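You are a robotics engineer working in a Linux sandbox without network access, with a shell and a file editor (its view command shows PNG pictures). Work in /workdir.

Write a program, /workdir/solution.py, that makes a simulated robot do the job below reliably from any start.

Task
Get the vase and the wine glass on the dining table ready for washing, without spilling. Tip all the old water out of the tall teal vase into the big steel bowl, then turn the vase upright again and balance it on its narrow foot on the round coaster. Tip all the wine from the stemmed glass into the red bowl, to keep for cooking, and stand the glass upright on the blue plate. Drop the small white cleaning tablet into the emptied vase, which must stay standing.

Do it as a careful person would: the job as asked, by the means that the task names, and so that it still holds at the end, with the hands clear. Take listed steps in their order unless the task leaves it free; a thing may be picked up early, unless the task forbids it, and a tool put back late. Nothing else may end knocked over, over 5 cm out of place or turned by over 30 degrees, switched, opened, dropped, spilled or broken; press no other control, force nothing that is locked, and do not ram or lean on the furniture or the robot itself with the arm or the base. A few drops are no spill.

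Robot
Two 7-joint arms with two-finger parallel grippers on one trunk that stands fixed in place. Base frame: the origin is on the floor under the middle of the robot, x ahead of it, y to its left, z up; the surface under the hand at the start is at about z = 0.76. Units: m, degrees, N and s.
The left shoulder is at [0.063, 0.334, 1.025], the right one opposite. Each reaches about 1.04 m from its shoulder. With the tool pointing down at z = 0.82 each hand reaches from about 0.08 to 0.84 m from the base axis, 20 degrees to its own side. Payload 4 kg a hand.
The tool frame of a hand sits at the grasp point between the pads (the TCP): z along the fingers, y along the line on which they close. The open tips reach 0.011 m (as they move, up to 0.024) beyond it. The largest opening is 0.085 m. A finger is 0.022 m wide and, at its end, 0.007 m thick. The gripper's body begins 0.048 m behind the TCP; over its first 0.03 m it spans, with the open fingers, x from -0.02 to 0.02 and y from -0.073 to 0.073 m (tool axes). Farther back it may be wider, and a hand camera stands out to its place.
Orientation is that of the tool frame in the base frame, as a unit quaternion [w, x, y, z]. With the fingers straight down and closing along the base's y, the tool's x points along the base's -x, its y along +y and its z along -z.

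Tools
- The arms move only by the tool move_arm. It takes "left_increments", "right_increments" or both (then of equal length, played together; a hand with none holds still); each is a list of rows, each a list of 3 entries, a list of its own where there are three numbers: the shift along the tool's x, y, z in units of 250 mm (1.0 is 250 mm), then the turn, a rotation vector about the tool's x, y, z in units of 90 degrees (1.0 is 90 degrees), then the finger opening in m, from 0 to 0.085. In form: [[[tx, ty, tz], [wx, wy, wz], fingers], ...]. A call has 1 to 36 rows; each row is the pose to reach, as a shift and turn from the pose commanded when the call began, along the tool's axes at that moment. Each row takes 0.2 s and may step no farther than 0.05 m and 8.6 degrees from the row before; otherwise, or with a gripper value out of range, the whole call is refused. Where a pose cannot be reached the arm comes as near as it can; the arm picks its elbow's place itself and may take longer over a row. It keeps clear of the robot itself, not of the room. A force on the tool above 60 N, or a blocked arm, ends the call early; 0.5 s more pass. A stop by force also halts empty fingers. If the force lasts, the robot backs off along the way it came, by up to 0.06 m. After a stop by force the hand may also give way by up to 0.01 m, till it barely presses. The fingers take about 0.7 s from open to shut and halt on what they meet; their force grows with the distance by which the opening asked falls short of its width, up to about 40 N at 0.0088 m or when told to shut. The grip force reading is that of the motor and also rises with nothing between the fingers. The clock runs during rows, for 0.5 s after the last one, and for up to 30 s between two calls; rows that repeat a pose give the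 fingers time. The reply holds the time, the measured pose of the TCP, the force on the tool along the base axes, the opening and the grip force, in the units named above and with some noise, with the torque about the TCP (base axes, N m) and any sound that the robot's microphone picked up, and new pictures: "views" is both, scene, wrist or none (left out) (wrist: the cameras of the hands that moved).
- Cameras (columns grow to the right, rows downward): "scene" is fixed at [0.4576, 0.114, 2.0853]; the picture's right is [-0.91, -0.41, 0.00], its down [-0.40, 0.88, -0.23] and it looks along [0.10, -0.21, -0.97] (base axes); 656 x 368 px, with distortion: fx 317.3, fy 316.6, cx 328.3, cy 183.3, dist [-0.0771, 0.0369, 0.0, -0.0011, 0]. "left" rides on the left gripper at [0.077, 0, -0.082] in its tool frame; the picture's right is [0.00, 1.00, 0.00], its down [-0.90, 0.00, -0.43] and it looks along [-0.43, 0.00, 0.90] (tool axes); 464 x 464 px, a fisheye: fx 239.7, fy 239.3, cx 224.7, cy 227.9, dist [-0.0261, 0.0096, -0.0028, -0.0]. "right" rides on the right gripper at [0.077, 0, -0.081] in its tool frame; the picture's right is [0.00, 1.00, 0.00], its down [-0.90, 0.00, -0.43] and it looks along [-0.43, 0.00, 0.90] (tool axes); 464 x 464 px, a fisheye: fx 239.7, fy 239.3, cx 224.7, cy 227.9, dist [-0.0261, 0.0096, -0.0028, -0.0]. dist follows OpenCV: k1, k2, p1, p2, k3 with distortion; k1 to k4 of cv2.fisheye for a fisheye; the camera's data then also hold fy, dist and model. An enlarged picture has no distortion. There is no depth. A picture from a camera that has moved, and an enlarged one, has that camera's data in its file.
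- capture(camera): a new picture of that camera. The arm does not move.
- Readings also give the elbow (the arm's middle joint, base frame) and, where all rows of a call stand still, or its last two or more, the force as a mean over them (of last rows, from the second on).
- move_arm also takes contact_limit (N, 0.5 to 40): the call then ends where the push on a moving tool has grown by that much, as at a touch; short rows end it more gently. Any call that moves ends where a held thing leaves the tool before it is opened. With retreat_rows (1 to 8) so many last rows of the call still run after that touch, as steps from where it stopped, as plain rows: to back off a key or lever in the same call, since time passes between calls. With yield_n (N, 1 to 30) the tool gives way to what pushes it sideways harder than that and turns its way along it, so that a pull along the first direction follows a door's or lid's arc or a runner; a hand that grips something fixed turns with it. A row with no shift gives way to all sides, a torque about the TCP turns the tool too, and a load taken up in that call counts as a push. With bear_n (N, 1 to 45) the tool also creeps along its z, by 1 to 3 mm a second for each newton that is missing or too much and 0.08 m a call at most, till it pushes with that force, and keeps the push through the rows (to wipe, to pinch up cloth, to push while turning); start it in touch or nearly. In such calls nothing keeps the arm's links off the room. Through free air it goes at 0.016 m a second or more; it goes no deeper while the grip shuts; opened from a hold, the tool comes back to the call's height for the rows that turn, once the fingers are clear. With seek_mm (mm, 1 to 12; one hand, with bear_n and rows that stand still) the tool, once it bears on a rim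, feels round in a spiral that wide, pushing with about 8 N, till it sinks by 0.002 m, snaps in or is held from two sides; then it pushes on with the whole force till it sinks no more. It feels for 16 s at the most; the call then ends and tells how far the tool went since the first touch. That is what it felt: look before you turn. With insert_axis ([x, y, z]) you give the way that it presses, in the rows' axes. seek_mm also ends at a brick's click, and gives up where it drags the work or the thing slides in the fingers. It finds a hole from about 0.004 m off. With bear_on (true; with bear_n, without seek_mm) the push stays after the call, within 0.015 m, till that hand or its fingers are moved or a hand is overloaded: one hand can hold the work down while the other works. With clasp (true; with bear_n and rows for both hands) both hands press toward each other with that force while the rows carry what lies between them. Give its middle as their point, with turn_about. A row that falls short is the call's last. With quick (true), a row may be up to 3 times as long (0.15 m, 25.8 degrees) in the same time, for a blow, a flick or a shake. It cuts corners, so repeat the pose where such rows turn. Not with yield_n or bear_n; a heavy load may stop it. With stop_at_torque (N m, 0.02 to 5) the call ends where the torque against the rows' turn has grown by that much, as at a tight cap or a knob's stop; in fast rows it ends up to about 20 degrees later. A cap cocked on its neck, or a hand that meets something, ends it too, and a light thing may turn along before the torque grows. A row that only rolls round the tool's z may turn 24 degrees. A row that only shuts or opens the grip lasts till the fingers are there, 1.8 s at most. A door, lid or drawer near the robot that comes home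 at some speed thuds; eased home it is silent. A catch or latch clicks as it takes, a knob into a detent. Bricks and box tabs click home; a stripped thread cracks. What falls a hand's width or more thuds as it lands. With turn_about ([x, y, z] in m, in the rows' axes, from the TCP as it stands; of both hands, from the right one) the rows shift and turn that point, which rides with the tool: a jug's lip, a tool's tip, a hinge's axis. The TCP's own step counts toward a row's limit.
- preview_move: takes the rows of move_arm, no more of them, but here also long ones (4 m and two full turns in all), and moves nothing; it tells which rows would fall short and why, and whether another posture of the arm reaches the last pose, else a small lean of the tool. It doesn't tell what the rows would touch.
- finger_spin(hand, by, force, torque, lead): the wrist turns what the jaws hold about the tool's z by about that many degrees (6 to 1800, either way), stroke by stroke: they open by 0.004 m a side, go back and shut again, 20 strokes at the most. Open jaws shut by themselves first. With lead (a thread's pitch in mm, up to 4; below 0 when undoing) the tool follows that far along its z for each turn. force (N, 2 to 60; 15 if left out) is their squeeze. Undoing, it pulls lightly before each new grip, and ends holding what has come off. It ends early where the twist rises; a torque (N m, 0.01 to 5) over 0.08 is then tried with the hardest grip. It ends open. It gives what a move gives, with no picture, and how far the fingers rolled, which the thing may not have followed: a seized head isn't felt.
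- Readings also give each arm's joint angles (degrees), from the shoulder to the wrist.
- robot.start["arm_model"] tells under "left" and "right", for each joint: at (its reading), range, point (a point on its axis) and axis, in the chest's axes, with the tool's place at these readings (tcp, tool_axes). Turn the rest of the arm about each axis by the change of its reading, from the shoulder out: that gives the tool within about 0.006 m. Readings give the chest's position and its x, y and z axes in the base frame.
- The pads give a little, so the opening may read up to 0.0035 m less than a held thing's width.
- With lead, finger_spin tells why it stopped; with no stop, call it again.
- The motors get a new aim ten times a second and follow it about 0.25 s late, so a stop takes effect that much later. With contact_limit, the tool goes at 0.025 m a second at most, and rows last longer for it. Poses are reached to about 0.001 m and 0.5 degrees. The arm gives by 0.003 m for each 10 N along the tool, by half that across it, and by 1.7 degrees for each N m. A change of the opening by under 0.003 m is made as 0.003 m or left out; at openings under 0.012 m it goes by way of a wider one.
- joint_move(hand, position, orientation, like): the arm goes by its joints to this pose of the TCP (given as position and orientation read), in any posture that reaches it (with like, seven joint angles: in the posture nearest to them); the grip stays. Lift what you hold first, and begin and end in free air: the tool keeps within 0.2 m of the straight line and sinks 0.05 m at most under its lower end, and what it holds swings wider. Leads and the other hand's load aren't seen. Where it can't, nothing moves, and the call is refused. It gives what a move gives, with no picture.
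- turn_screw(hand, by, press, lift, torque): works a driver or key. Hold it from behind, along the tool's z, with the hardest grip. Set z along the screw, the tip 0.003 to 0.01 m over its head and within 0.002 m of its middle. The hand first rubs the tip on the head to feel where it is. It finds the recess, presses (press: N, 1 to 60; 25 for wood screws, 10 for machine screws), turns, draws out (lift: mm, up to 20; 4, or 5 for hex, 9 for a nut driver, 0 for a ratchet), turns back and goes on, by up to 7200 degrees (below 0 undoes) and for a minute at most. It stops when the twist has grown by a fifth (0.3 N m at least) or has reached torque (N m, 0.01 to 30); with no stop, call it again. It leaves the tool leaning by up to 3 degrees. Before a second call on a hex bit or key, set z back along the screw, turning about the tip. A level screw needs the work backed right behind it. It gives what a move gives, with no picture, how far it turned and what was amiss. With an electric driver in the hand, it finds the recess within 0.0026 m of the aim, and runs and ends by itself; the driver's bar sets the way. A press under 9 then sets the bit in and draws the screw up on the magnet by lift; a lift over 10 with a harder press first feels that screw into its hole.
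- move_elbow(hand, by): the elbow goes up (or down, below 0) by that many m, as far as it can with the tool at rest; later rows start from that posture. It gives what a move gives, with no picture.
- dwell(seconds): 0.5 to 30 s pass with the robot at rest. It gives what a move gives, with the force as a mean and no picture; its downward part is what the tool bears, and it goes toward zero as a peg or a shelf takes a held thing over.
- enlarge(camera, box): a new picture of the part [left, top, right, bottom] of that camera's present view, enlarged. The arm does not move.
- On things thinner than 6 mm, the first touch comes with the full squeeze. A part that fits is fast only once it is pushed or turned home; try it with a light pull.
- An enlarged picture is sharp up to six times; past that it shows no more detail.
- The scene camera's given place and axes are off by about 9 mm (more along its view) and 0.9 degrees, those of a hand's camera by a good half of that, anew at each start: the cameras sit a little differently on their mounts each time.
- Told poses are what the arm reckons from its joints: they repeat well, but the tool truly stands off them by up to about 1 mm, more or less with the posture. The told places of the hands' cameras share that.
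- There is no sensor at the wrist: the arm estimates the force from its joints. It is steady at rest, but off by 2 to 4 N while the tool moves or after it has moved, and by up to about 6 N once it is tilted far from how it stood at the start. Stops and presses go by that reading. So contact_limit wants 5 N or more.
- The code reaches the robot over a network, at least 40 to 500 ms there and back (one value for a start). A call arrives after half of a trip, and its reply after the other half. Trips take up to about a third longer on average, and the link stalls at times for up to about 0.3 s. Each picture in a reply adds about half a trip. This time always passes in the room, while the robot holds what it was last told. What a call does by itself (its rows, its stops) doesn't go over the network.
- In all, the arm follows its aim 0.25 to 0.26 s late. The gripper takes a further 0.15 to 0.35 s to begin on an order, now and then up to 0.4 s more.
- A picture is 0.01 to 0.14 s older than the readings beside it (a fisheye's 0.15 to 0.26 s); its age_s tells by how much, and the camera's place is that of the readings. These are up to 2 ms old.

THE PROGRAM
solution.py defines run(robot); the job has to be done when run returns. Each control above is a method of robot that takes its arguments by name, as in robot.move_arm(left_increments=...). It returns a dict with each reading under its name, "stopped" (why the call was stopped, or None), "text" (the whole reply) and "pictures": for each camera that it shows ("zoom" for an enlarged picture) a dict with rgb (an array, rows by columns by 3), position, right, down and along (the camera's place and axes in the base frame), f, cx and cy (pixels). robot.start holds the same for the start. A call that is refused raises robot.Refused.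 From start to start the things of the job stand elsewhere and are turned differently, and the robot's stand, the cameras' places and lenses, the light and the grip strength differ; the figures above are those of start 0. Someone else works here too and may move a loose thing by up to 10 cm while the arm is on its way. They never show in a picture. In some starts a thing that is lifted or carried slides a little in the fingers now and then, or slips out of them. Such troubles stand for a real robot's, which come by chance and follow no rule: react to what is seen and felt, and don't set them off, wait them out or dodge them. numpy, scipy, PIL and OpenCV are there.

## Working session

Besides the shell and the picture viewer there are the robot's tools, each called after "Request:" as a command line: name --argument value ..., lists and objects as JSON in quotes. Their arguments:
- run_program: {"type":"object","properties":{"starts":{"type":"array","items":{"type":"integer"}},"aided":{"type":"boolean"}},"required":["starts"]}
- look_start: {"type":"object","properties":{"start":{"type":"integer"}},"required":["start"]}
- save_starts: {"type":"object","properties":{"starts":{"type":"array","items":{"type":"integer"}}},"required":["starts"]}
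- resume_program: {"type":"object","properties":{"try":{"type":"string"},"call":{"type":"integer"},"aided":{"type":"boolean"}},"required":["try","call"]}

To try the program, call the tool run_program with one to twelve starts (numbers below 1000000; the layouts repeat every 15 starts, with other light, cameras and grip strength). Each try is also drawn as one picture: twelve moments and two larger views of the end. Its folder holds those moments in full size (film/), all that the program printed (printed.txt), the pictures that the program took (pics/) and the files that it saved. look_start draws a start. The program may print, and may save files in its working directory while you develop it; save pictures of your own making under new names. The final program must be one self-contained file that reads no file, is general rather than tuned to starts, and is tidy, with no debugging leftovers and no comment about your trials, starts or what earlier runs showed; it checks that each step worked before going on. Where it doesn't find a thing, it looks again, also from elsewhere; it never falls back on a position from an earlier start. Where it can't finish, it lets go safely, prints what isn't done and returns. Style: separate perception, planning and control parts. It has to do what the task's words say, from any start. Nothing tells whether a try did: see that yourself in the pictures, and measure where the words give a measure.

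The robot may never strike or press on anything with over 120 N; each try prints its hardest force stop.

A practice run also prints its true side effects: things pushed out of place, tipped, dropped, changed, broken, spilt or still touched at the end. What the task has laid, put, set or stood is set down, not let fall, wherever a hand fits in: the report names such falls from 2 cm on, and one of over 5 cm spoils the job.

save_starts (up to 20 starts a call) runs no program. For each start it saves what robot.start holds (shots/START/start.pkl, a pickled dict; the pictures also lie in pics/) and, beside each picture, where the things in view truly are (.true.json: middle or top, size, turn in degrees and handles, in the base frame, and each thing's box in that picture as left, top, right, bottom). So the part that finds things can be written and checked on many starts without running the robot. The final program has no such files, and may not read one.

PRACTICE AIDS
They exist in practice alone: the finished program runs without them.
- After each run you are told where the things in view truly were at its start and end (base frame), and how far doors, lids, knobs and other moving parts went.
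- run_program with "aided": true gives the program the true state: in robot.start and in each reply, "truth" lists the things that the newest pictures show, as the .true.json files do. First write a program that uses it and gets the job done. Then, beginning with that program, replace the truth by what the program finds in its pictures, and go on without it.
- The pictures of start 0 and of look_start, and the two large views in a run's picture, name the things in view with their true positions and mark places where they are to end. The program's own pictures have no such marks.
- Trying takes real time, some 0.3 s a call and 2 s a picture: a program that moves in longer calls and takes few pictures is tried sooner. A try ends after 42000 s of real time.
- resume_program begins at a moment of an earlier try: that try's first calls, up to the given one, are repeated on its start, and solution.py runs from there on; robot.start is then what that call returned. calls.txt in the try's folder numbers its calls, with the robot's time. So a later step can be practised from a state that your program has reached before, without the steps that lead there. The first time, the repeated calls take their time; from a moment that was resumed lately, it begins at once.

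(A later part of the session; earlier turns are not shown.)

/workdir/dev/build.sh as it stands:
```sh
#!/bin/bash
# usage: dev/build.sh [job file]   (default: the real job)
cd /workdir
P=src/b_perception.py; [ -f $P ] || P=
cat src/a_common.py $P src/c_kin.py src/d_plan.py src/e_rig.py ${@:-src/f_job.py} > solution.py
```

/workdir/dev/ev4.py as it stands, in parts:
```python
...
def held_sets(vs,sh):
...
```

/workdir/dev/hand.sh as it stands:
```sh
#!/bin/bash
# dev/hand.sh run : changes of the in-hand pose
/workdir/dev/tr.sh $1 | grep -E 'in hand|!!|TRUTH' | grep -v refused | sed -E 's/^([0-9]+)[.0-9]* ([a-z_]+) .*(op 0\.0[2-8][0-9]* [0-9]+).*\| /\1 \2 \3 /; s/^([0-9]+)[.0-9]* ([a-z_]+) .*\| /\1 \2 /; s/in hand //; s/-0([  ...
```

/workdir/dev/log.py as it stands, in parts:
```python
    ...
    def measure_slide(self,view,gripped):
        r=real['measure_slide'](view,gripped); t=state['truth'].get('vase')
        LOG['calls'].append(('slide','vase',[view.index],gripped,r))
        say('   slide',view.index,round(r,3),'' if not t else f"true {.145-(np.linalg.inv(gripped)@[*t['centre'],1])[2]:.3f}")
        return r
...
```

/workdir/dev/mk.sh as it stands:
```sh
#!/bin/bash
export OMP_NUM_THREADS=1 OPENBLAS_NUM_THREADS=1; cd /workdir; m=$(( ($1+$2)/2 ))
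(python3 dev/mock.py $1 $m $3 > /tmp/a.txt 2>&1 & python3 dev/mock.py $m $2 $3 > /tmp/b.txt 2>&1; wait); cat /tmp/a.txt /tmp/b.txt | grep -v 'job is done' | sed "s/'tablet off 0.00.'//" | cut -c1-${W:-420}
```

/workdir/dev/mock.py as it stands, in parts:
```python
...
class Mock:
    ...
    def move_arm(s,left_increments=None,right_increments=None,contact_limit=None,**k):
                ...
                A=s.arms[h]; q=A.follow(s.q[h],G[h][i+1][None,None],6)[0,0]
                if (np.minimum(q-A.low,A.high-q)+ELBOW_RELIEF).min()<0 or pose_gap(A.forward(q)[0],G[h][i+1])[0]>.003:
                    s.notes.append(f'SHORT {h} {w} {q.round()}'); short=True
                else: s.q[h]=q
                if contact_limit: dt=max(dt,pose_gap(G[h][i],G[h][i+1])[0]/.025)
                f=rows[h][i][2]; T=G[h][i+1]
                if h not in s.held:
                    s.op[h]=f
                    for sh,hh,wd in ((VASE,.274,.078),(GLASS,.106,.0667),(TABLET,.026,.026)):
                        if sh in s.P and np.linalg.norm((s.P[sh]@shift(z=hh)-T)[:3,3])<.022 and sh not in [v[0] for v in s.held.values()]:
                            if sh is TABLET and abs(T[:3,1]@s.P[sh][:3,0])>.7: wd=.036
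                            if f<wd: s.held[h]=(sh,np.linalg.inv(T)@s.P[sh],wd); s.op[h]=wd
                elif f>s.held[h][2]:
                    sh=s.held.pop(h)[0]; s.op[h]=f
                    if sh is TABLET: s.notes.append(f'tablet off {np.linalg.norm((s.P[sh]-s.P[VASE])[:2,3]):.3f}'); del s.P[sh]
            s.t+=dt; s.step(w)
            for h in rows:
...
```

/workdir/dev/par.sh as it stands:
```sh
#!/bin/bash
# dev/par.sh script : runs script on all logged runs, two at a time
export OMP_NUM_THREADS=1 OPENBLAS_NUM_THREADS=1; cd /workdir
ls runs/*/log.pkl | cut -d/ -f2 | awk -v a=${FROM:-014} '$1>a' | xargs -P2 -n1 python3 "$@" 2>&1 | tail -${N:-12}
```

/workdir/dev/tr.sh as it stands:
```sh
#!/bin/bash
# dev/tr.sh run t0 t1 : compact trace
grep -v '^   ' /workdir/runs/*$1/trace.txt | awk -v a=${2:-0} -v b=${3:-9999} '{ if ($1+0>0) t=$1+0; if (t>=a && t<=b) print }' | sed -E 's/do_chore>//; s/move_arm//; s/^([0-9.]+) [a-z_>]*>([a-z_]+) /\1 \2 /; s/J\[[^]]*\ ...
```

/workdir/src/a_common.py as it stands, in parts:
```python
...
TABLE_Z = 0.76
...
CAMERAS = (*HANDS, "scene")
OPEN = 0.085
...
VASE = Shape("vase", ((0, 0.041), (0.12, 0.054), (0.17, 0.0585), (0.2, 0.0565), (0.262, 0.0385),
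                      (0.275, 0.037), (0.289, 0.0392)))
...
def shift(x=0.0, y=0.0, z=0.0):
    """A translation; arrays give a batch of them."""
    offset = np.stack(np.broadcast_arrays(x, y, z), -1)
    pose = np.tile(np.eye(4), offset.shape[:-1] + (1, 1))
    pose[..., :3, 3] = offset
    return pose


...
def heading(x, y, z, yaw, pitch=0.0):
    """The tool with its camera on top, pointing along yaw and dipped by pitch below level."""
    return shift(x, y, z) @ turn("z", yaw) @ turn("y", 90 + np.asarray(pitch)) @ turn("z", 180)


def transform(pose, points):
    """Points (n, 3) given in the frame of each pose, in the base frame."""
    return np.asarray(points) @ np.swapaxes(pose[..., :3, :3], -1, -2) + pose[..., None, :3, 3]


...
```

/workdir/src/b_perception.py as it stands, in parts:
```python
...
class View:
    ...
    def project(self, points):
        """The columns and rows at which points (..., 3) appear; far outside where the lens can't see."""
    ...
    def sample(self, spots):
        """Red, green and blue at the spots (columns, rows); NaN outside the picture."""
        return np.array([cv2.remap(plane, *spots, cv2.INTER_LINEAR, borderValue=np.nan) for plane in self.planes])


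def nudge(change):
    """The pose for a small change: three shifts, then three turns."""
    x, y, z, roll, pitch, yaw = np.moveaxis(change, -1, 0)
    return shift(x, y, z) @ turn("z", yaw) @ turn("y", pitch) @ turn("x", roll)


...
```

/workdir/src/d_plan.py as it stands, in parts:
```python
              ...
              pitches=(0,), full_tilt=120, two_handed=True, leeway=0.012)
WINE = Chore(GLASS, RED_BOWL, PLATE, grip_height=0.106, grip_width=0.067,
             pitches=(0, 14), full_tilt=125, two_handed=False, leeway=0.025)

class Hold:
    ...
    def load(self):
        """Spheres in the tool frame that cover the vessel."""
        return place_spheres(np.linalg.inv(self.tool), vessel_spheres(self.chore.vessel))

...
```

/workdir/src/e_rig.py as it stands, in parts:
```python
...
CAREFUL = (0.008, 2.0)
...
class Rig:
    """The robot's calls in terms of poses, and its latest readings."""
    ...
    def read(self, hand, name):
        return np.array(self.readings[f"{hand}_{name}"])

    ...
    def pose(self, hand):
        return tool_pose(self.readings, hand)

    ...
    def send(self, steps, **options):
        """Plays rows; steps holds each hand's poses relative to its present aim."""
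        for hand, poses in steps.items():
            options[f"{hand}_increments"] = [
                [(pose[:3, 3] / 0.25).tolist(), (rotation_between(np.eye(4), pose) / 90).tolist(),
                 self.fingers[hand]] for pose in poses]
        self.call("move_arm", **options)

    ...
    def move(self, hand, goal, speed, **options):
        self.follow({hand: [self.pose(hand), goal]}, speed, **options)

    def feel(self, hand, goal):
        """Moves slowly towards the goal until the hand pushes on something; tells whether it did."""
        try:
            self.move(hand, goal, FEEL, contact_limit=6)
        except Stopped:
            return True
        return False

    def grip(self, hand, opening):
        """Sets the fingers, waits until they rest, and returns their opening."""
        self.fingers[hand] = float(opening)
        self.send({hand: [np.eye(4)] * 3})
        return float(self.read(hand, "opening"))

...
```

Request:
resume_program --try "021_start5" --call 82 --aided true

```text
start 5: the program crashed; ended at 358 s after 53 calls; force stops 0; side effects: wine glass is still touched; picture: runs/023_start5/film.png
truly, at the start (base frame, m): tall vase middle [0.657, 0.128, 0.905], turned -87.0 degrees; steel mixing bowl middle [0.733, -0.167, 0.822], turned 88.0 degrees; coaster middle [0.497, -0.188, 0.763], turned -9.0 degrees; wine glass middle [0.402, -0.309, 0.855], turned 78.0 degrees; popcorn bowl middle [0.691, -0.55, 0.806], turned -26.0 degrees; waffle plate middle [0.41, -0.486, 0.773], turned -171.0 degrees; dishwasher tablet middle [0.526, 0.098, 0.768], turned 61.0 degrees
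truly, at the end (base frame, m): tall vase middle [0.499, -0.181, 0.912], turned -90.0 degrees; steel mixing bowl middle [0.733, -0.167, 0.822], turned 88.0 degrees; wine glass middle [0.612, -0.515, 1.095], turned 168.0 degrees; popcorn bowl middle [0.691, -0.55, 0.806], turned -26.0 degrees; waffle plate middle [0.41, -0.486, 0.773], turned -171.0 degrees; dishwasher tablet middle [0.526, 0.098, 0.768], turned 61.0 degrees
Traceback (most recent call last):
  File "solution.py", line 1522, in run
    state['job']=job=Job(robot); job.run()
                                 ~~~~~~~^^
  File "solution.py", line 1545, in experiment
    self.do_chore(chore)
    ~~~~~~~~~~~~~^^^^^^^
  File "solution.py", line 1333, in do_chore
    self.carry_over(self.planner.on_stand(chore))
    ~~~~~~~~~~~~~~~^^^^^^^^^^^^^^^^^^^^^^^^^^^^^^
  File "solution.py", line 1256, in carry_over
    self.carry(self.planner.carry_over(self.hold, self.rig.joints(self.carrier), place).path)
    ~~~~~~~~~~^^^^^^^^^^^^^^^^^^^^^^^^^^^^^^^^^^^^^^^^^^^^^^^^^^^^^^^^^^^^^^^^^^^^^^^^^^^^^^^
  File "solution.py", line 1250, in carry
    self.rig.follow({self.carrier: path}, CARRY)
    ~~~~~~~~~~~~~~~^^^^^^^^^^^^^^^^^^^^^^^^^^^^^
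  File "solution.py", line 1068, in follow
    self.send({hand: np.linalg.inv(pose_at(path, begin)) @ [pose_at(path, m) for m in moments]
    ~~~~~~~~~^^^^^^^^^^^^^^^^^^^^^^^^^^^^^^^^^^^^^^^^^^^^^^^^^^^^^^^^^^^^^^^^^^^^^^^^^^^^^^^^^
  File "solution.py", line 1052, in send
    self.call("move_arm", **options)
    ~~~~~~~~~^^^^^^^^^^^^^^^^^^^^^^^
  File "solution.py", line 1509, in logged_call
    try: call(self,name,**k)
         ~~~~^^^^^^^^^^^^^^^
  File "solution.py", line 1041, in call
    raise (Lost if "left the tool" in stopped else Stopped)(stopped)
<run_path>.Lost: stopped in row 10 (right hand): the held thing left the tool; the commanded pose is now the measured one
```

```bash
cd /workdir; W=300 dev/hand.sh 023_start5
```

```text
207 take op 0.0676 37 tilt 0 [-10 0 -1.]
222 carry op 0.0647 37 tilt 1 [-7 0 -2.]
223 carry op 0.0647 37 tilt 0 [-7 1 -2.]
232 tip_out op 0.0647 37 tilt 87 [-6 0 -2.]
237 tip_out op 0.0647 36 tilt 125 [-6 -1 -2.]
242 tip_out tilt 125 [-7 -1 -1.]
249 tip_out op 0.0592 37 tilt 3 [-2 -1 -3.]
253 tip_out op 0.0592 37 tilt 53 [-1 -1 -2.]
263 tip_out op 0.0592 37 tilt 128 [-1 -1 -3.]
276 tip_out op 0.0592 37 tilt 3 [-2 0 -2.]
280 tip_out op 0.0592 37 tilt 53 [-1 0 -3.]
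285 tip_out op 0.0592 36 tilt 90 [0 -1 -3.]
290 tip_out op 0.0592 37 tilt 128 [-1 -2 -3.]
294 tip_out tilt 127 [0 -1 -3.]
302 tip_out op 0.0568 37 tilt 1 [2 0 -2.]
306 tip_out op 0.0568 36 tilt 51 [3 0 -2.]
311 tip_out op 0.0568 37 tilt 88 [2 -1 -2.]
321 tip_out tilt 126 [3 -1 -2.]
328 tip_out op 0.0568 36 tilt 2 [2 1 -2.]
332 tip_out op 0.0568 36 tilt 51 [2 0 -2.]
342 tip_out op 0.0568 36 tilt 126 [3 -1 -2.]
354 tip_out op 0.0568 37 tilt 2 [1 0 -2.]
 !! stopped in row 10 (right hand): the held thing left the tool
357 carry tilt 1 [21 1 2.]
```

```bash
cd /workdir
cat > dev/e9.py <<'EOF'

def run(robot):
    np.set_printoptions(precision=3,suppress=True,linewidth=200)
    rig=Rig(robot); h='right'
    def tr(): return [t for t in rig.readings['truth'] if t['name']=='wine glass'][0]
    def sh(tag):
        t=tr(); T=rig.pose(h)
        print(tag,rig.readings['time'],round(T[2,3],3),'tilt',t['tilt'],t['foot_top_z'][0],'op',rig.read(h,'opening'),rig.read(h,'grasp_force'),np.round(T[:3,:3].T@(t['centre']-T[:3,3])*1000))
    sh(0)
    T=rig.pose(h); print('pitch',np.degrees(np.arcsin(-T[2,2]))); T=heading(*tr()['centre'][:2],TABLE_Z+.114,np.degrees(np.arctan2(T[1,2],T[0,2])),3)@shift(z=.002)
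    rig.move(h,T@shift(z=-.08),CAREFUL); rig.move(h,T,CAREFUL)
    rig.grip(h,0); sh('grip')
    for i in range(9):
        try: rig.send({h:[np.linalg.inv(rig.pose(h))@shift(z=.009)@rig.pose(h)]})
        except Failed as e: print(e)
        sh(i)
    rig.move(h,shift(z=.01)@T,CAREFUL); rig.feel(h,shift(z=-.005)@T); sh('down'); rig.grip(h,OPEN)
    T=shift(z=-.019)@T; rig.move(h,T,CAREFUL); rig.grip(h,0); sh('low grip'); rig.move(h,shift(z=.03)@T,CAREFUL); sh('up')
    for o in (.069,0):
        try: rig.grip(h,o)
        except Failed as e: print(e)
        sh(o)
EOF
dev/build.sh dev/e9.py
```

```text
(no output)
```

Request:
resume_program --try "015_start5" --call 98 --aided true

```text
start 5: the program ran to its end; ended at 243 s after 20 calls; force stops 0; side effects: wine glass is still touched; picture: runs/024_start5/film.png
truly, at the start (base frame, m): tall vase middle [0.657, 0.128, 0.905], turned -87.0 degrees; steel mixing bowl middle [0.733, -0.167, 0.822], turned 88.0 degrees; coaster middle [0.497, -0.188, 0.763], turned -9.0 degrees; wine glass middle [0.402, -0.309, 0.855], turned 78.0 degrees; popcorn bowl middle [0.691, -0.55, 0.806], turned -26.0 degrees; waffle plate middle [0.41, -0.486, 0.773], turned -171.0 degrees; dishwasher tablet middle [0.526, 0.098, 0.768], turned 61.0 degrees
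truly, at the end (base frame, m): tall vase middle [0.491, -0.189, 0.912], turned -19.0 degrees; steel mixing bowl middle [0.733, -0.167, 0.822], turned 88.0 degrees; coaster middle [0.497, -0.189, 0.763], turned -9.0 degrees; wine glass middle [0.402, -0.313, 0.866], turned 75.0 degrees; popcorn bowl middle [0.691, -0.55, 0.806], turned -26.0 degrees; waffle plate middle [0.41, -0.486, 0.773], turned -171.0 degrees; dishwasher tablet middle [0.526, 0.098, 0.768], turned 61.0 degrees
0 210.5 0.902 tilt 0 0.76 op 0.0853 0.1 [-26.   0.  91.]
pitch 14.090749014702672
grip 218.3 0.874 tilt 1 0.761 op 0.0693 37.4 [-18.   0.  -1.]
0 219.1 0.883 tilt 1 0.77 op 0.0693 37.7 [-17.   1.  -1.]
1 220.0 0.892 tilt 1 0.779 op 0.0693 37.5 [-18.   1.  -1.]
2 220.8 0.901 tilt 1 0.789 op 0.0693 37.6 [-17.   0.  -1.]
3 221.7 0.91 tilt 1 0.798 op 0.0693 37.8 [-17.   0.  -1.]
4 222.5 0.919 tilt 1 0.806 op 0.0693 37.4 [-17.   0.  -1.]
5 223.3 0.928 tilt 1 0.814 op 0.0705 16.8 [-20.  -0.  -2.]
6 224.2 0.937 tilt 1 0.823 op 0.0705 37.8 [-19.   1.  -1.]
7 225.0 0.946 tilt 1 0.831 op 0.0705 38.2 [-19.   1.  -1.]
8 225.9 0.955 tilt 1 0.84 op 0.0705 37.9 [-19.   0.  -1.]
down 231.8 0.868 tilt 1 0.764 op 0.0635 36.9 [-9.  1. -1.]
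low grip 237.1 0.855 tilt 0 0.76 op 0.0583 38.1 [-1. -0. -3.]
up 239.1 0.884 tilt 1 0.786 op 0.0597 35.5 [-3.  1. -3.]
0.069 240.8 0.884 tilt 1 0.77 op 0.0696 2.2 [-17.   0.  -5.]
0 242.6 0.884 tilt 1 0.77 op 0.0696 35.5 [-18.   1.  -5.]
```

```bash
cd /workdir; sed -i 's/grip_height=0.106, grip_width=0.067/grip_height=0.114, grip_width=0.072/; s/pitches=(0, 14)/pitches=(0,)/' src/d_plan.py; sed -i 's/(GLASS,.106,.0667)/(GLASS,.114,.072)/' dev/mock.py; W=250 dev/mk.sh 0 16 0 | grep -v '{} \[\]'; echo mode 1;  W=330 dev/mk.sh 0 60 1 | grep -v '{} \[\]' | uniq | sed -E 's/ calls.*(\{)/ \1/'
```

```text
mode 1
A step did not work: the left hand fell short by 0.184 m and 32 degrees
12 t 418 {'thing': (-0.002, 'take_stock>clear_hands>put_back>carry_over>carry left vase', 214)} ['SHORT left empty>carry [  51.   77. -129.  -13.   45.   42.   83.]', ]
A step did not work: the right hand fell short by 0.025 m and 0 degrees
45 t 358 {} ['SHORT right take_stock>clear_hands>park>travel [ -78.   24.   16.  116.  117. -117.  -32.]', 'SHORT right take_stock>clear_hands>park>travel [ -78.   23.   16.  115.  117. -117.  -33.]', ]
51 t 364 {'thing': (-0.001, 'do_tablet>pick_tablet>take left steel bowl', 326)} []
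```

```bash
cd /workdir
cat > dev/ev7.py <<'EOF'
__name__='x'; exec(open('/workdir/dev/ev4.py').read())
ang,rad=np.meshgrid(np.radians(np.arange(0,360,4)),np.arange(.026,.042,.0004))
ring=np.stack([rad*np.cos(ang),rad*np.sin(ang),0*rad+VASE.height-.001],-1)
def bands(v,pose,sig):
    pts=transform(pose,ring.reshape(-1,3)).reshape(ring.shape); r,g,b=np.nan_to_num(v.sample(v.project(pts)))
    f=np.log(np.maximum(g-r,0)+15); d=ndimage.gaussian_filter1d(f,sig,axis=0,order=1,mode='nearest'); return d/(np.linalg.norm(d,axis=0)+.02)
for run in sys.argv[1:]:
    vs,calls,eyes=load(run); out=[]; ref=None
    for V,h,T,t in held_sets(vs,VASE):
        v=V[CAMERAS.index(h)]; base=np.linalg.inv(heading(0,0,0,0)@shift(.274,0,.002)); s=eyes.measure_slide(v,T@base); l=T[:3,:3].T@(t['centre']-T[:3,3])
        if ref is None or ref[0]!=h or V[0].index-ref[4]>9: ref=[h,v,T@base@shift(z=-s),l,V[0].index,s]; out.append('/'); continue
        ref[4]=V[0].index
        pose=lambda x:T@nudge(x*(.001,.001,.001,1,1,1))@base@shift(z=-s)
        x=np.zeros(6)
        for sig in (4,1.5):
            R=bands(ref[1],ref[2],sig)
            x=optimize.least_squares(lambda x:np.append((bands(v,pose(x-100),sig)-R).ravel(),(x-100)*(.02,.2,.1,3,.02,.02)),x+100,diff_step=.002,max_nfev=15).x-100
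        c=(np.linalg.inv(T)@pose(x)@shift(z=.145))[:3,3]-(np.linalg.inv(T)@T@base@shift(z=.145-ref[5]))[:3,3]
        out.append(f"{(c*1000)[1]:.0f},{(c*1000)[2]:.0f}/{((l-ref[3])*1000)[1]:.0f},{((l-ref[3])*1000)[2]:.0f}".replace('-0','0'))
    print(run[:3],run[9:].ljust(2),*out)
EOF
time N=20 dev/par.sh dev/ev7.py 2>&1 | grep -v '^ \|Error\|Trace'
```

```text
015 2  / -1,0/1,-1 -3,-1/-1,-2 -3,-1/-1,-2
015 3  / 0,0/0,-1 1,-2/1,-2 1,-2/0,-3
015 4  / 0,-1/1,-2 -4,-13/0,-4 -2,-10/0,2 / 0,0/0,0
015 5  / / 0,-1/-1,-3 -2,-1/-3,-2 -2,-1/-3,-3
015 6  / -3,-2/-3,-2 -5,0/-4,1 / 0,0/0,0
020 7  / 0,0/0,0 0,0/0,0 0,1/0,0 0,-2/1,-1 -1,0/0,-1 -1,-2/0,-1
021 5  / 0,1/-1,1 -1,1/-1,1 0,1/0,0 -2,1/-3,1 0,2/-1,2 0,2/-2,3
021 8  / / -1,0/0,0 -2,1/-1,0 -1,1/0,0 -6,0/-5,0 -6,1/-5,1 -6,1/-5,1
real	0m7.776s
user	0m12.769s
sys	0m2.212s
```

```bash
cd /workdir && wc -l src/*.py && cat dev/build.sh && ls dev runs
```

```text
  131 src/a_common.py
  360 src/b_perception.py
  107 src/c_kin.py
  371 src/d_plan.py
  135 src/e_rig.py
  347 src/f_job.py
 1451 total
#!/bin/bash
# usage: dev/build.sh [job file]   (default: the real job)
cd /workdir
P=src/b_perception.py; [ -f $P ] || P=
cat src/a_common.py $P src/c_kin.py src/d_plan.py src/e_rig.py ${@:-src/f_job.py} > solution.py
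dev:
base.py
build.sh
cache
calcheck.py
cam.py
e1.py
e10.py
e11.py
e2.py
e3.py
e4.py
e5.py
e6.py
e7.py
e8.py
e9.py
errs.sh
ev1.py
ev1b.py
ev1c.py
ev1d.py
ev2.py
ev2b.py
ev3.py
ev3b.py
ev4.py
ev5.py
ev6.py
ev7.py
fing.py
fitg.py
fito.py
hand.sh
kin.py
land.py
lay.py
load.py
log.py
mk.sh
mkres.py
mock.py
mont.py
notruth.py
overlay.py
par.sh
plancheck.py
res5.py
s1.png
sup.py
tr.sh
truth.py

runs:
002_start10
003_start10
004_start10
004_start25
004_start40
004_start55
005_start25
005_start40
005_start55
006_start1
006_start2
006_start3
007_start25
009_start25
010_start25
011_start25
012_start25
013_start25
014_start12
014_start40
015_start0
015_start1
015_start13
015_start2
015_start3
015_start4
015_start5
015_start6
016_start5
017_start5
018_start5
019_start5
020_start7
021_start5
021_start8
022_start5
023_start5
024_start5
```

```bash
cd /workdir && cat src/a_common.py src/f_job.py
```

```text
"""Empties a vase and a wine glass into their bowls, stands them on a coaster and a plate, and
drops a cleaning tablet into the vase.

The file has four parts: shared geometry, perception, planning and control; run() is at the end.
Poses are 4 x 4 matrices in the base frame. Lengths are in metres and angles in degrees.
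"""
import itertools
from dataclasses import dataclass
from functools import partial

import cv2
import numpy as np
from scipy import ndimage, optimize
from scipy.spatial.transform import Rotation

# ======================================================================================
# Shared geometry
# ======================================================================================

TABLE_Z = 0.76
HANDS = ("left", "right")
CAMERAS = (*HANDS, "scene")
OPEN = 0.085
WRIST_BACK = 0.31
FINGER_HALF_WIDTH = 0.011


@dataclass(frozen=True)
class Shape:
    """A round thing: (height, radius) pairs from foot to rim, and how high it holds what is on it."""
    name: str
    outline: tuple
    floor: float = 0.0

    @property
    def height(self):
        return self.outline[-1][0]

    @property
    def rim(self):
        return self.outline[-1][1]

    @property
    def widest(self):
        return max(radius for _, radius in self.outline)

    def radius(self, height):
        return np.interp(height, *zip(*self.outline))


VASE = Shape("vase", ((0, 0.041), (0.12, 0.054), (0.17, 0.0585), (0.2, 0.0565), (0.262, 0.0385),
                      (0.275, 0.037), (0.289, 0.0392)))
GLASS = Shape("wine glass", ((0, 0.033), (0.008, 0.005), (0.078, 0.005), (0.087, 0.0177),
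                             (0.115, 0.0338), (0.135, 0.037), (0.16, 0.0347), (0.189, 0.0303)))
STEEL_BOWL = Shape("steel bowl", ((0, 0.055), (0.05, 0.105), (0.122, 0.127), (0.123, 0.127)))
RED_BOWL = Shape("red bowl", ((0, 0.05), (0.035, 0.086), (0.09, 0.1035)))
PLATE = Shape("blue plate", ((0, 0.06), (0.024, 0.0995)), floor=0.005)
COASTER = Shape("coaster", ((0, 0.048), (0.006, 0.048)), floor=0.007)
TABLET = Shape("tablet", ((0, 0.022), (0.016, 0.022)))
TABLET_SIZE = (0.036, 0.026, 0.016)
THINGS = (STEEL_BOWL, RED_BOWL, PLATE, COASTER, VASE, GLASS, TABLET)


def other(hand):
    return HANDS[1 - HANDS.index(hand)]


def outward(hand):
    """The sign of y on that hand's side of the robot."""
    return 1 if hand == "left" else -1


def shift(x=0.0, y=0.0, z=0.0):
    """A translation; arrays give a batch of them."""
    offset = np.stack(np.broadcast_arrays(x, y, z), -1)
    pose = np.tile(np.eye(4), offset.shape[:-1] + (1, 1))
    pose[..., :3, 3] = offset
    return pose


def turn(axis, angle):
    """A rotation about "x", "y" or "z"; an array of angles gives a batch of them."""
    angle = np.radians(angle)
    i, j = {"x": (1, 2), "y": (2, 0), "z": (0, 1)}[axis]
    pose = np.tile(np.eye(4), np.shape(angle) + (1, 1))
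    pose[..., i, i] = pose[..., j, j] = np.cos(angle)
    pose[..., j, i] = np.sin(angle)
    pose[..., i, j] = -np.sin(angle)
    return pose


def heading(x, y, z, yaw, pitch=0.0):
    """The tool with its camera on top, pointing along yaw and dipped by pitch below level."""
    return shift(x, y, z) @ turn("z", yaw) @ turn("y", 90 + np.asarray(pitch)) @ turn("z", 180)


def transform(pose, points):
    """Points (n, 3) given in the frame of each pose, in the base frame."""
    return np.asarray(points) @ np.swapaxes(pose[..., :3, :3], -1, -2) + pose[..., None, :3, 3]


def rotation_between(a, b):
    """The rotation vector (degrees, in a's axes) that turns pose a into pose b."""
    return Rotation.from_matrix(a[:3, :3].T @ b[:3, :3]).as_rotvec(degrees=True)


def pose_gap(a, b):
    return np.linalg.norm(a[:3, 3] - b[:3, 3]), np.linalg.norm(rotation_between(a, b))


def blend(a, b, share):
    pose = a + (b - a) * share
    step = Rotation.from_rotvec(rotation_between(a, b) * share, degrees=True)
    pose[:3, :3] = a[:3, :3] @ step.as_matrix()
    return pose


def tool_pose(readings, hand):
    pose = shift(*readings[f"{hand}_position"])
    pose[:3, :3] = Rotation.from_quat(np.roll(readings[f"{hand}_orientation"], -1)).as_matrix()
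    return pose


def grid(*choices):
    """Every combination of the choices, as one array for each of them."""
    return [values.ravel() for values in np.meshgrid(*choices, indexing="ij")]


class Failed(Exception):
    """A step did not work."""



class Job:
    """The steps of the job, each one checked before the next begins."""

    def __init__(self, robot):
        self.rig, self.eyes = Rig(robot), Eyes(robot)
        self.views = self.eyes.views_of(robot.start)
        self.places, self.seen = {}, set()
        self.planner = Planner(robot.start, self.places, self.rig.joints)
        # The hand that carries something, that thing, the tool's pose when it took it, and the hold on a vessel.
        self.carrier = self.carried = self.taken_at = self.hold = None
        self.emptied = set()
        self.tablet_dropped = False

    # ----- looking -----

    def notice(self, views, shape, anywhere=False):
        """Updates a thing's place if the views show it, near its last place or anywhere."""
        known = {thing: place for thing, place in self.places.items() if not (anywhere and thing is shape)}
        place = self.eyes.find(shape, views, known)
        if place is not None:
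            self.places[shape] = place
            self.seen.add(shape)
        return place is not None

    def off_centre(self, chore):
        """How far a vessel stands from the middle of its stand."""
        if self.carried is chore.vessel or not {chore.vessel, chore.stand} <= set(self.places):
            return np.inf
        return pose_gap(self.places[chore.vessel], self.planner.on_stand(chore))[0]

    def is_hidden(self, shape):
        return (shape is self.carried or shape is TABLET and self.tablet_dropped
                or shape is COASTER and self.off_centre(WATER) < 0.04)

    def look(self):
        self.views, self.seen = self.eyes.capture(CAMERAS), set()
        for shape in THINGS:
            if not self.is_hidden(shape):
                self.notice(self.views, shape)

    def seek(self, *shapes):
        """Looks from other sides, with the free hands, for those things that the last look didn't show."""
        views = list(self.views)
        for shape in (shape for shape in shapes if shape not in self.seen):
            for hand in (hand for hand in HANDS if hand != self.carrier):
                aim = self.places.get(shape, shift(0.6, 0.2 * outward(hand), TABLE_Z))
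                for pose in self.planner.lookouts(hand, aim, self.bend(hand)):
                    if shape not in self.seen:
                        self.travel(hand, pose, self.bend(hand))
                        views += self.eyes.capture([hand])
                        self.notice(views, shape)
                self.park(hand)
            if shape not in self.seen and not self.notice(views, shape, anywhere=True):
                raise Missing(f"found no {shape.name}")

    def verify(self, *needed):
        """Looks again, and raises if anything has been moved or is slipping from the fingers."""
        before = dict(self.places)
        self.look()
        if self.carried:
            self.verify_grip()
        self.seek(*needed)
        for shape, place in before.items():
            if pose_gap(place, self.places[shape])[0] > 0.02:
                raise Moved(f"the {shape.name} has been moved")

    def verify_grip(self):
        if not self.rig.grips(self.carrier):
            raise Lost(f"the {self.carried.name} has left the fingers")
        if self.carried is VASE:
            gripped = self.hold.foot(self.rig.pose(self.carrier)) @ shift(z=self.hold.slide)
            self.hold.slide = self.eyes.measure_slide(self.views[CAMERAS.index(self.carrier)], gripped)
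            if self.hold.slide > SLIDE_LIMIT and VASE not in self.emptied:
                raise Failed("the vase has slid too far to be tipped")

    def survey(self):
        """Turns the hands to the table, and calibrates the cameras on what they see meanwhile."""
        for share in (0.5, 1):
            for hand in HANDS:
                start, goal = self.rig.joints(hand), self.planner.above(hand, rest_pose(hand), 1)
                self.rig.swing(hand, self.planner.arms[hand], start + share * (goal - start))
            self.views += self.eyes.capture(CAMERAS if share == 1 else HANDS)
        self.eyes.calibrate(self.views)
        for shape in THINGS:
            self.notice(self.views, shape)

    # ----- moving -----

    def bend(self, hand):
        return 1 if self.rig.joints(hand)[5] > 0 else -1

    def travel(self, hand, goal, bend):
        """Rises over everything on the table, swings across, and comes down to the goal."""
        arm, pose = self.planner.arms[hand], self.rig.pose(hand)
        if np.less(pose_gap(pose, goal), (0.01, 3)).all():
            return
        if pose[2, 3] < TRAVEL_Z - 0.02:
            self.rig.move(hand, arm.forward(self.planner.above(hand, pose, self.bend(hand)))[0], FREE)
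        for joints in self.planner.joint_route(hand, self.planner.above(hand, goal, bend)):
            self.rig.swing(hand, arm, joints)
        if pose_gap(self.rig.pose(hand), goal)[0] > 0.005:
            self.rig.move(hand, goal, FREE)

    def park(self, hand):
        self.travel(hand, rest_pose(hand), self.bend(hand))
        if self.rig.fingers[hand] < OPEN:
            self.rig.grip(hand, OPEN)

    def close_in(self, hand, shape, stages, bend):
        """Goes through poses that lead to a thing, correcting each by a new look at it."""
        planned = self.places[shape]
        self.park(other(hand))
        self.travel(hand, stages[0], bend)
        way_back = []
        try:
            for stage in stages[1:]:
                way_back.insert(0, self.rig.pose(hand))
                self.verify()
                if shape not in self.seen or pose_gap(planned, self.places[shape])[1] > 15:
                    raise Moved(f"the {shape.name} is not as it was")
                goal = self.places[shape] @ np.linalg.inv(planned) @ stage
                self.rig.move(hand, goal, CAREFUL, contact_limit=10)
        except Failed:
            self.rig.follow({hand: [self.rig.pose(hand), *way_back]}, CAREFUL)
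            raise

    def take(self, hand, shape, width, squeeze):
        """Closes the fingers on a thing and lifts it off."""
        self.carrier, self.carried, self.taken_at = hand, shape, self.rig.pose(hand)
        if abs(self.rig.grip(hand, width - squeeze) - width) > 0.005:
            raise Lost(f"the fingers missed the {shape.name}")
        self.rig.move(hand, shift(z=0.02) @ self.taken_at, CAREFUL)

    def let_go(self):
        hand, opening = self.carrier, TABLET_OPENING if self.carried is TABLET else OPEN
        self.carrier = self.carried = None
        self.rig.grip(hand, opening)
        self.rig.move(hand, self.rig.pose(hand) @ shift(z=-BACK_OFF), CAREFUL)

    # ----- the vase and the glass -----

    def carry(self, path):
        try:
            self.rig.follow({self.carrier: path}, CARRY)
            self.rig.move(self.carrier, path[-1], CAREFUL)
        finally:
            self.places[self.carried] = shift(*self.hold.foot(self.rig.pose(self.carrier))[:3, 3])

    def carry_over(self, place):
        self.carry(self.planner.carry_over(self.hold, self.rig.joints(self.carrier), place).path)

    def lay_fingers_on(self, helper, pose):
        """Closes in on the vessel's side until the holding hand feels the push."""
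        twists = []
        for gap in (0.006, 0.001, -0.001, -0.003, -0.005, -0.008):
            self.rig.move(helper, pose @ shift(-gap), CAREFUL)
            self.rig.wait(0.5)
            twists.append(self.rig.twist(self.carrier))
            if abs(twists[-1] - twists[0]) > 0.12:
                return
        raise Failed("the supporting fingers did not meet the vase")

    def tip_out(self, pour):
        """Tips the vessel slowly while it runs, lets it drip off, and turns it upright again."""
        try:
            self.rig.follow(pour.paths(0, DRY_TILT), CARRY)
            self.verify()
            self.rig.follow(pour.paths(DRY_TILT, pour.tilts[-1]), CAREFUL)
            self.rig.wait(4)
            self.emptied.add(self.carried)
        finally:
            self.rig.follow(pour.paths(pour.tilt_at(self.carrier, self.rig.pose(self.carrier)), 0), CARRY)

    def empty(self, chore):
        self.verify(chore.bowl)
        carry, pour = self.planner.pour(self.hold, self.rig.joints(self.carrier))
        self.carry(carry.path)
        self.verify(chore.bowl)
        if not chore.two_handed:
            self.tip_out(pour)
            return
        helper = other(self.carrier)
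        on_vase = pour.start(helper)
        beside, back = on_vase @ shift(-0.025), on_vase @ HELPER_BACK
        self.rig.grip(helper, 0)
        self.travel(helper, back, -1)
        try:
            self.rig.move(helper, beside, CARRY)
            self.verify()
            self.lay_fingers_on(helper, on_vase)
            self.tip_out(pour)
        finally:
            self.rig.follow({helper: [self.rig.pose(helper), beside, back]}, CARRY)
            self.park(helper)

    def upright_at(self, place):
        """The tool's pose that stands the held vessel on a place without turning it."""
        facing = self.hold.foot(self.rig.pose(self.carrier))[:2, 0]
        return heading(*place[:3, 3], np.degrees(np.arctan2(facing[1], facing[0]))) @ self.hold.tool

    def lower(self, place):
        self.rig.move(self.carrier, shift(z=0.025) @ self.upright_at(place), CAREFUL)

    def set_down(self, place):
        """Feels down until the vessel's foot bears on the place, and lets go.

        A touch that comes too early only counts if it comes three times at the same height.
        """
        goal, heights = self.upright_at(place), [np.inf, np.inf]
        while self.rig.feel(self.carrier, shift(z=-0.01) @ goal):
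            heights.append(self.rig.pose(self.carrier)[2, 3])
            if heights[-1] < goal[2, 3] + 0.004 or heights[-3] - heights[-1] < 0.002:
                break
        self.places[self.carried] = place
        self.let_go()

    def do_chore(self, chore):
        """Empties a vessel and stands it in its place, as far as that is still to do."""
        if not self.carried:
            self.seek(chore.vessel, *{chore.bowl, chore.stand} - set(self.places))
            self.hold = self.planner.choose_hold(chore, chore.vessel in self.emptied)
            self.close_in(self.hold.hand, chore.vessel, self.planner.approach(self.hold), -1)
            self.take(self.hold.hand, chore.vessel, chore.grip_width, squeeze=0.015)
        if chore.vessel not in self.emptied:
            self.empty(chore)
        self.verify(chore.stand)
        self.carry_over(self.planner.on_stand(chore))
        self.verify(chore.stand)
        self.lower(self.planner.on_stand(chore))
        self.verify()
        self.set_down(self.planner.on_stand(chore))

    # ----- the tablet -----

    def pick_tablet(self):
        self.seek(TABLET)
        hand, stages, width = self.planner.tablet_approach()
        self.rig.grip(hand, TABLET_OPENING)
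        self.close_in(hand, TABLET, stages, 1)
        self.take(hand, TABLET, width, squeeze=0.007)
        self.rig.move(hand, stages[0], CARRY)
        self.verify(VASE)

    def do_tablet(self):
        """Drops the tablet into the vase. If it isn't seen to land there, it is looked for on the table."""
        if not self.carried:
            self.pick_tablet()
        hand = self.carrier
        stages = self.planner.tablet_drop(hand)[0]
        self.travel(hand, stages[0], 1)
        before, = self.eyes.capture([hand])
        self.close_in(hand, VASE, stages, 1)
        self.verify_grip()
        self.let_go()
        self.tablet_dropped = True
        self.rig.move(hand, stages[0], CARRY)
        after, = self.eyes.capture([hand])
        if not self.eyes.sees_tablet_land(before, after, self.places[VASE]):
            self.park(hand)
            self.tablet_dropped = not self.notice([after, *self.eyes.capture(CAMERAS)], TABLET, anywhere=True)

    # ----- the whole job -----

    def put_back(self):
        """Sets down what is held: where it was taken, or a vessel that has left there on a free spot."""
        hand = self.carrier
        has_left = pose_gap(self.rig.pose(hand), self.taken_at)[0] > 0.04
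        if self.carried is TABLET:
            if has_left:
                self.travel(hand, self.taken_at @ shift(z=-0.08), 1)
            self.rig.feel(hand, self.taken_at)
            self.let_go()
        elif has_left:
            spot = self.planner.free_spot(self.carried, self.rig.pose(hand))
            self.carry_over(spot)
            self.lower(spot)
            self.set_down(spot)
        else:
            self.set_down(self.places[self.carried])

    def clear_hands(self, failure):
        if self.carried and (isinstance(failure, Lost) or not self.rig.grips(self.carrier)):
            self.let_go()
        elif self.carried:
            self.put_back()
        for hand in HANDS:
            self.park(hand)

    def take_stock(self, failure):
        """Looks at how things stand, with the hands clear unless a thing has merely been moved."""
        if not self.places:
            self.survey()
            return
        if not isinstance(failure, Moved):
            self.clear_hands(failure)
        self.look()
        self.seek(*self.emptied - {self.carried})
        if self.is_hidden(COASTER):
            self.notice(self.views, COASTER, anywhere=True)

    def to_do(self):
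        """What is not done yet, in the task's order: the thing to handle, and the step in words."""
        steps = []
        for chore in (WATER, WINE):
            if chore.vessel not in self.emptied:
                steps.append((chore.vessel, f"tipping the {chore.vessel.name} out into the {chore.bowl.name}"))
            if self.off_centre(chore) > chore.leeway or chore.vessel not in self.seen:
                steps.append((chore.vessel, f"standing the {chore.vessel.name} on the {chore.stand.name}"))
        if not self.tablet_dropped:
            steps.append((TABLET, "dropping the tablet into the vase"))
        return steps

    def run(self):
        handlers = {VASE: partial(self.do_chore, WATER), GLASS: partial(self.do_chore, WINE), TABLET: self.do_tablet}
        failure = None
        for _ in range(ROUNDS):
            try:
                self.take_stock(failure)
                if not self.to_do():
                    print("The job is done.")
                    return
                handlers[self.carried or self.to_do()[0][0]]()
                failure = None
            except Failed as error:
                print(f"A step did not work: {error}")
                if isinstance(error, Missing) and isinstance(failure, Missing):
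                    break
                failure = error
        self.give_up(failure)

    def give_up(self, failure):
        for _ in range(3):
            try:
                self.clear_hands(failure)
                self.look()
                break
            except Failed as error:
                print(f"The hands are not clear yet: {error}")
                failure = error
        for _, step in self.to_do():
            print(f"Not done: {step}")


def run(robot):
    Job(robot).run()
```

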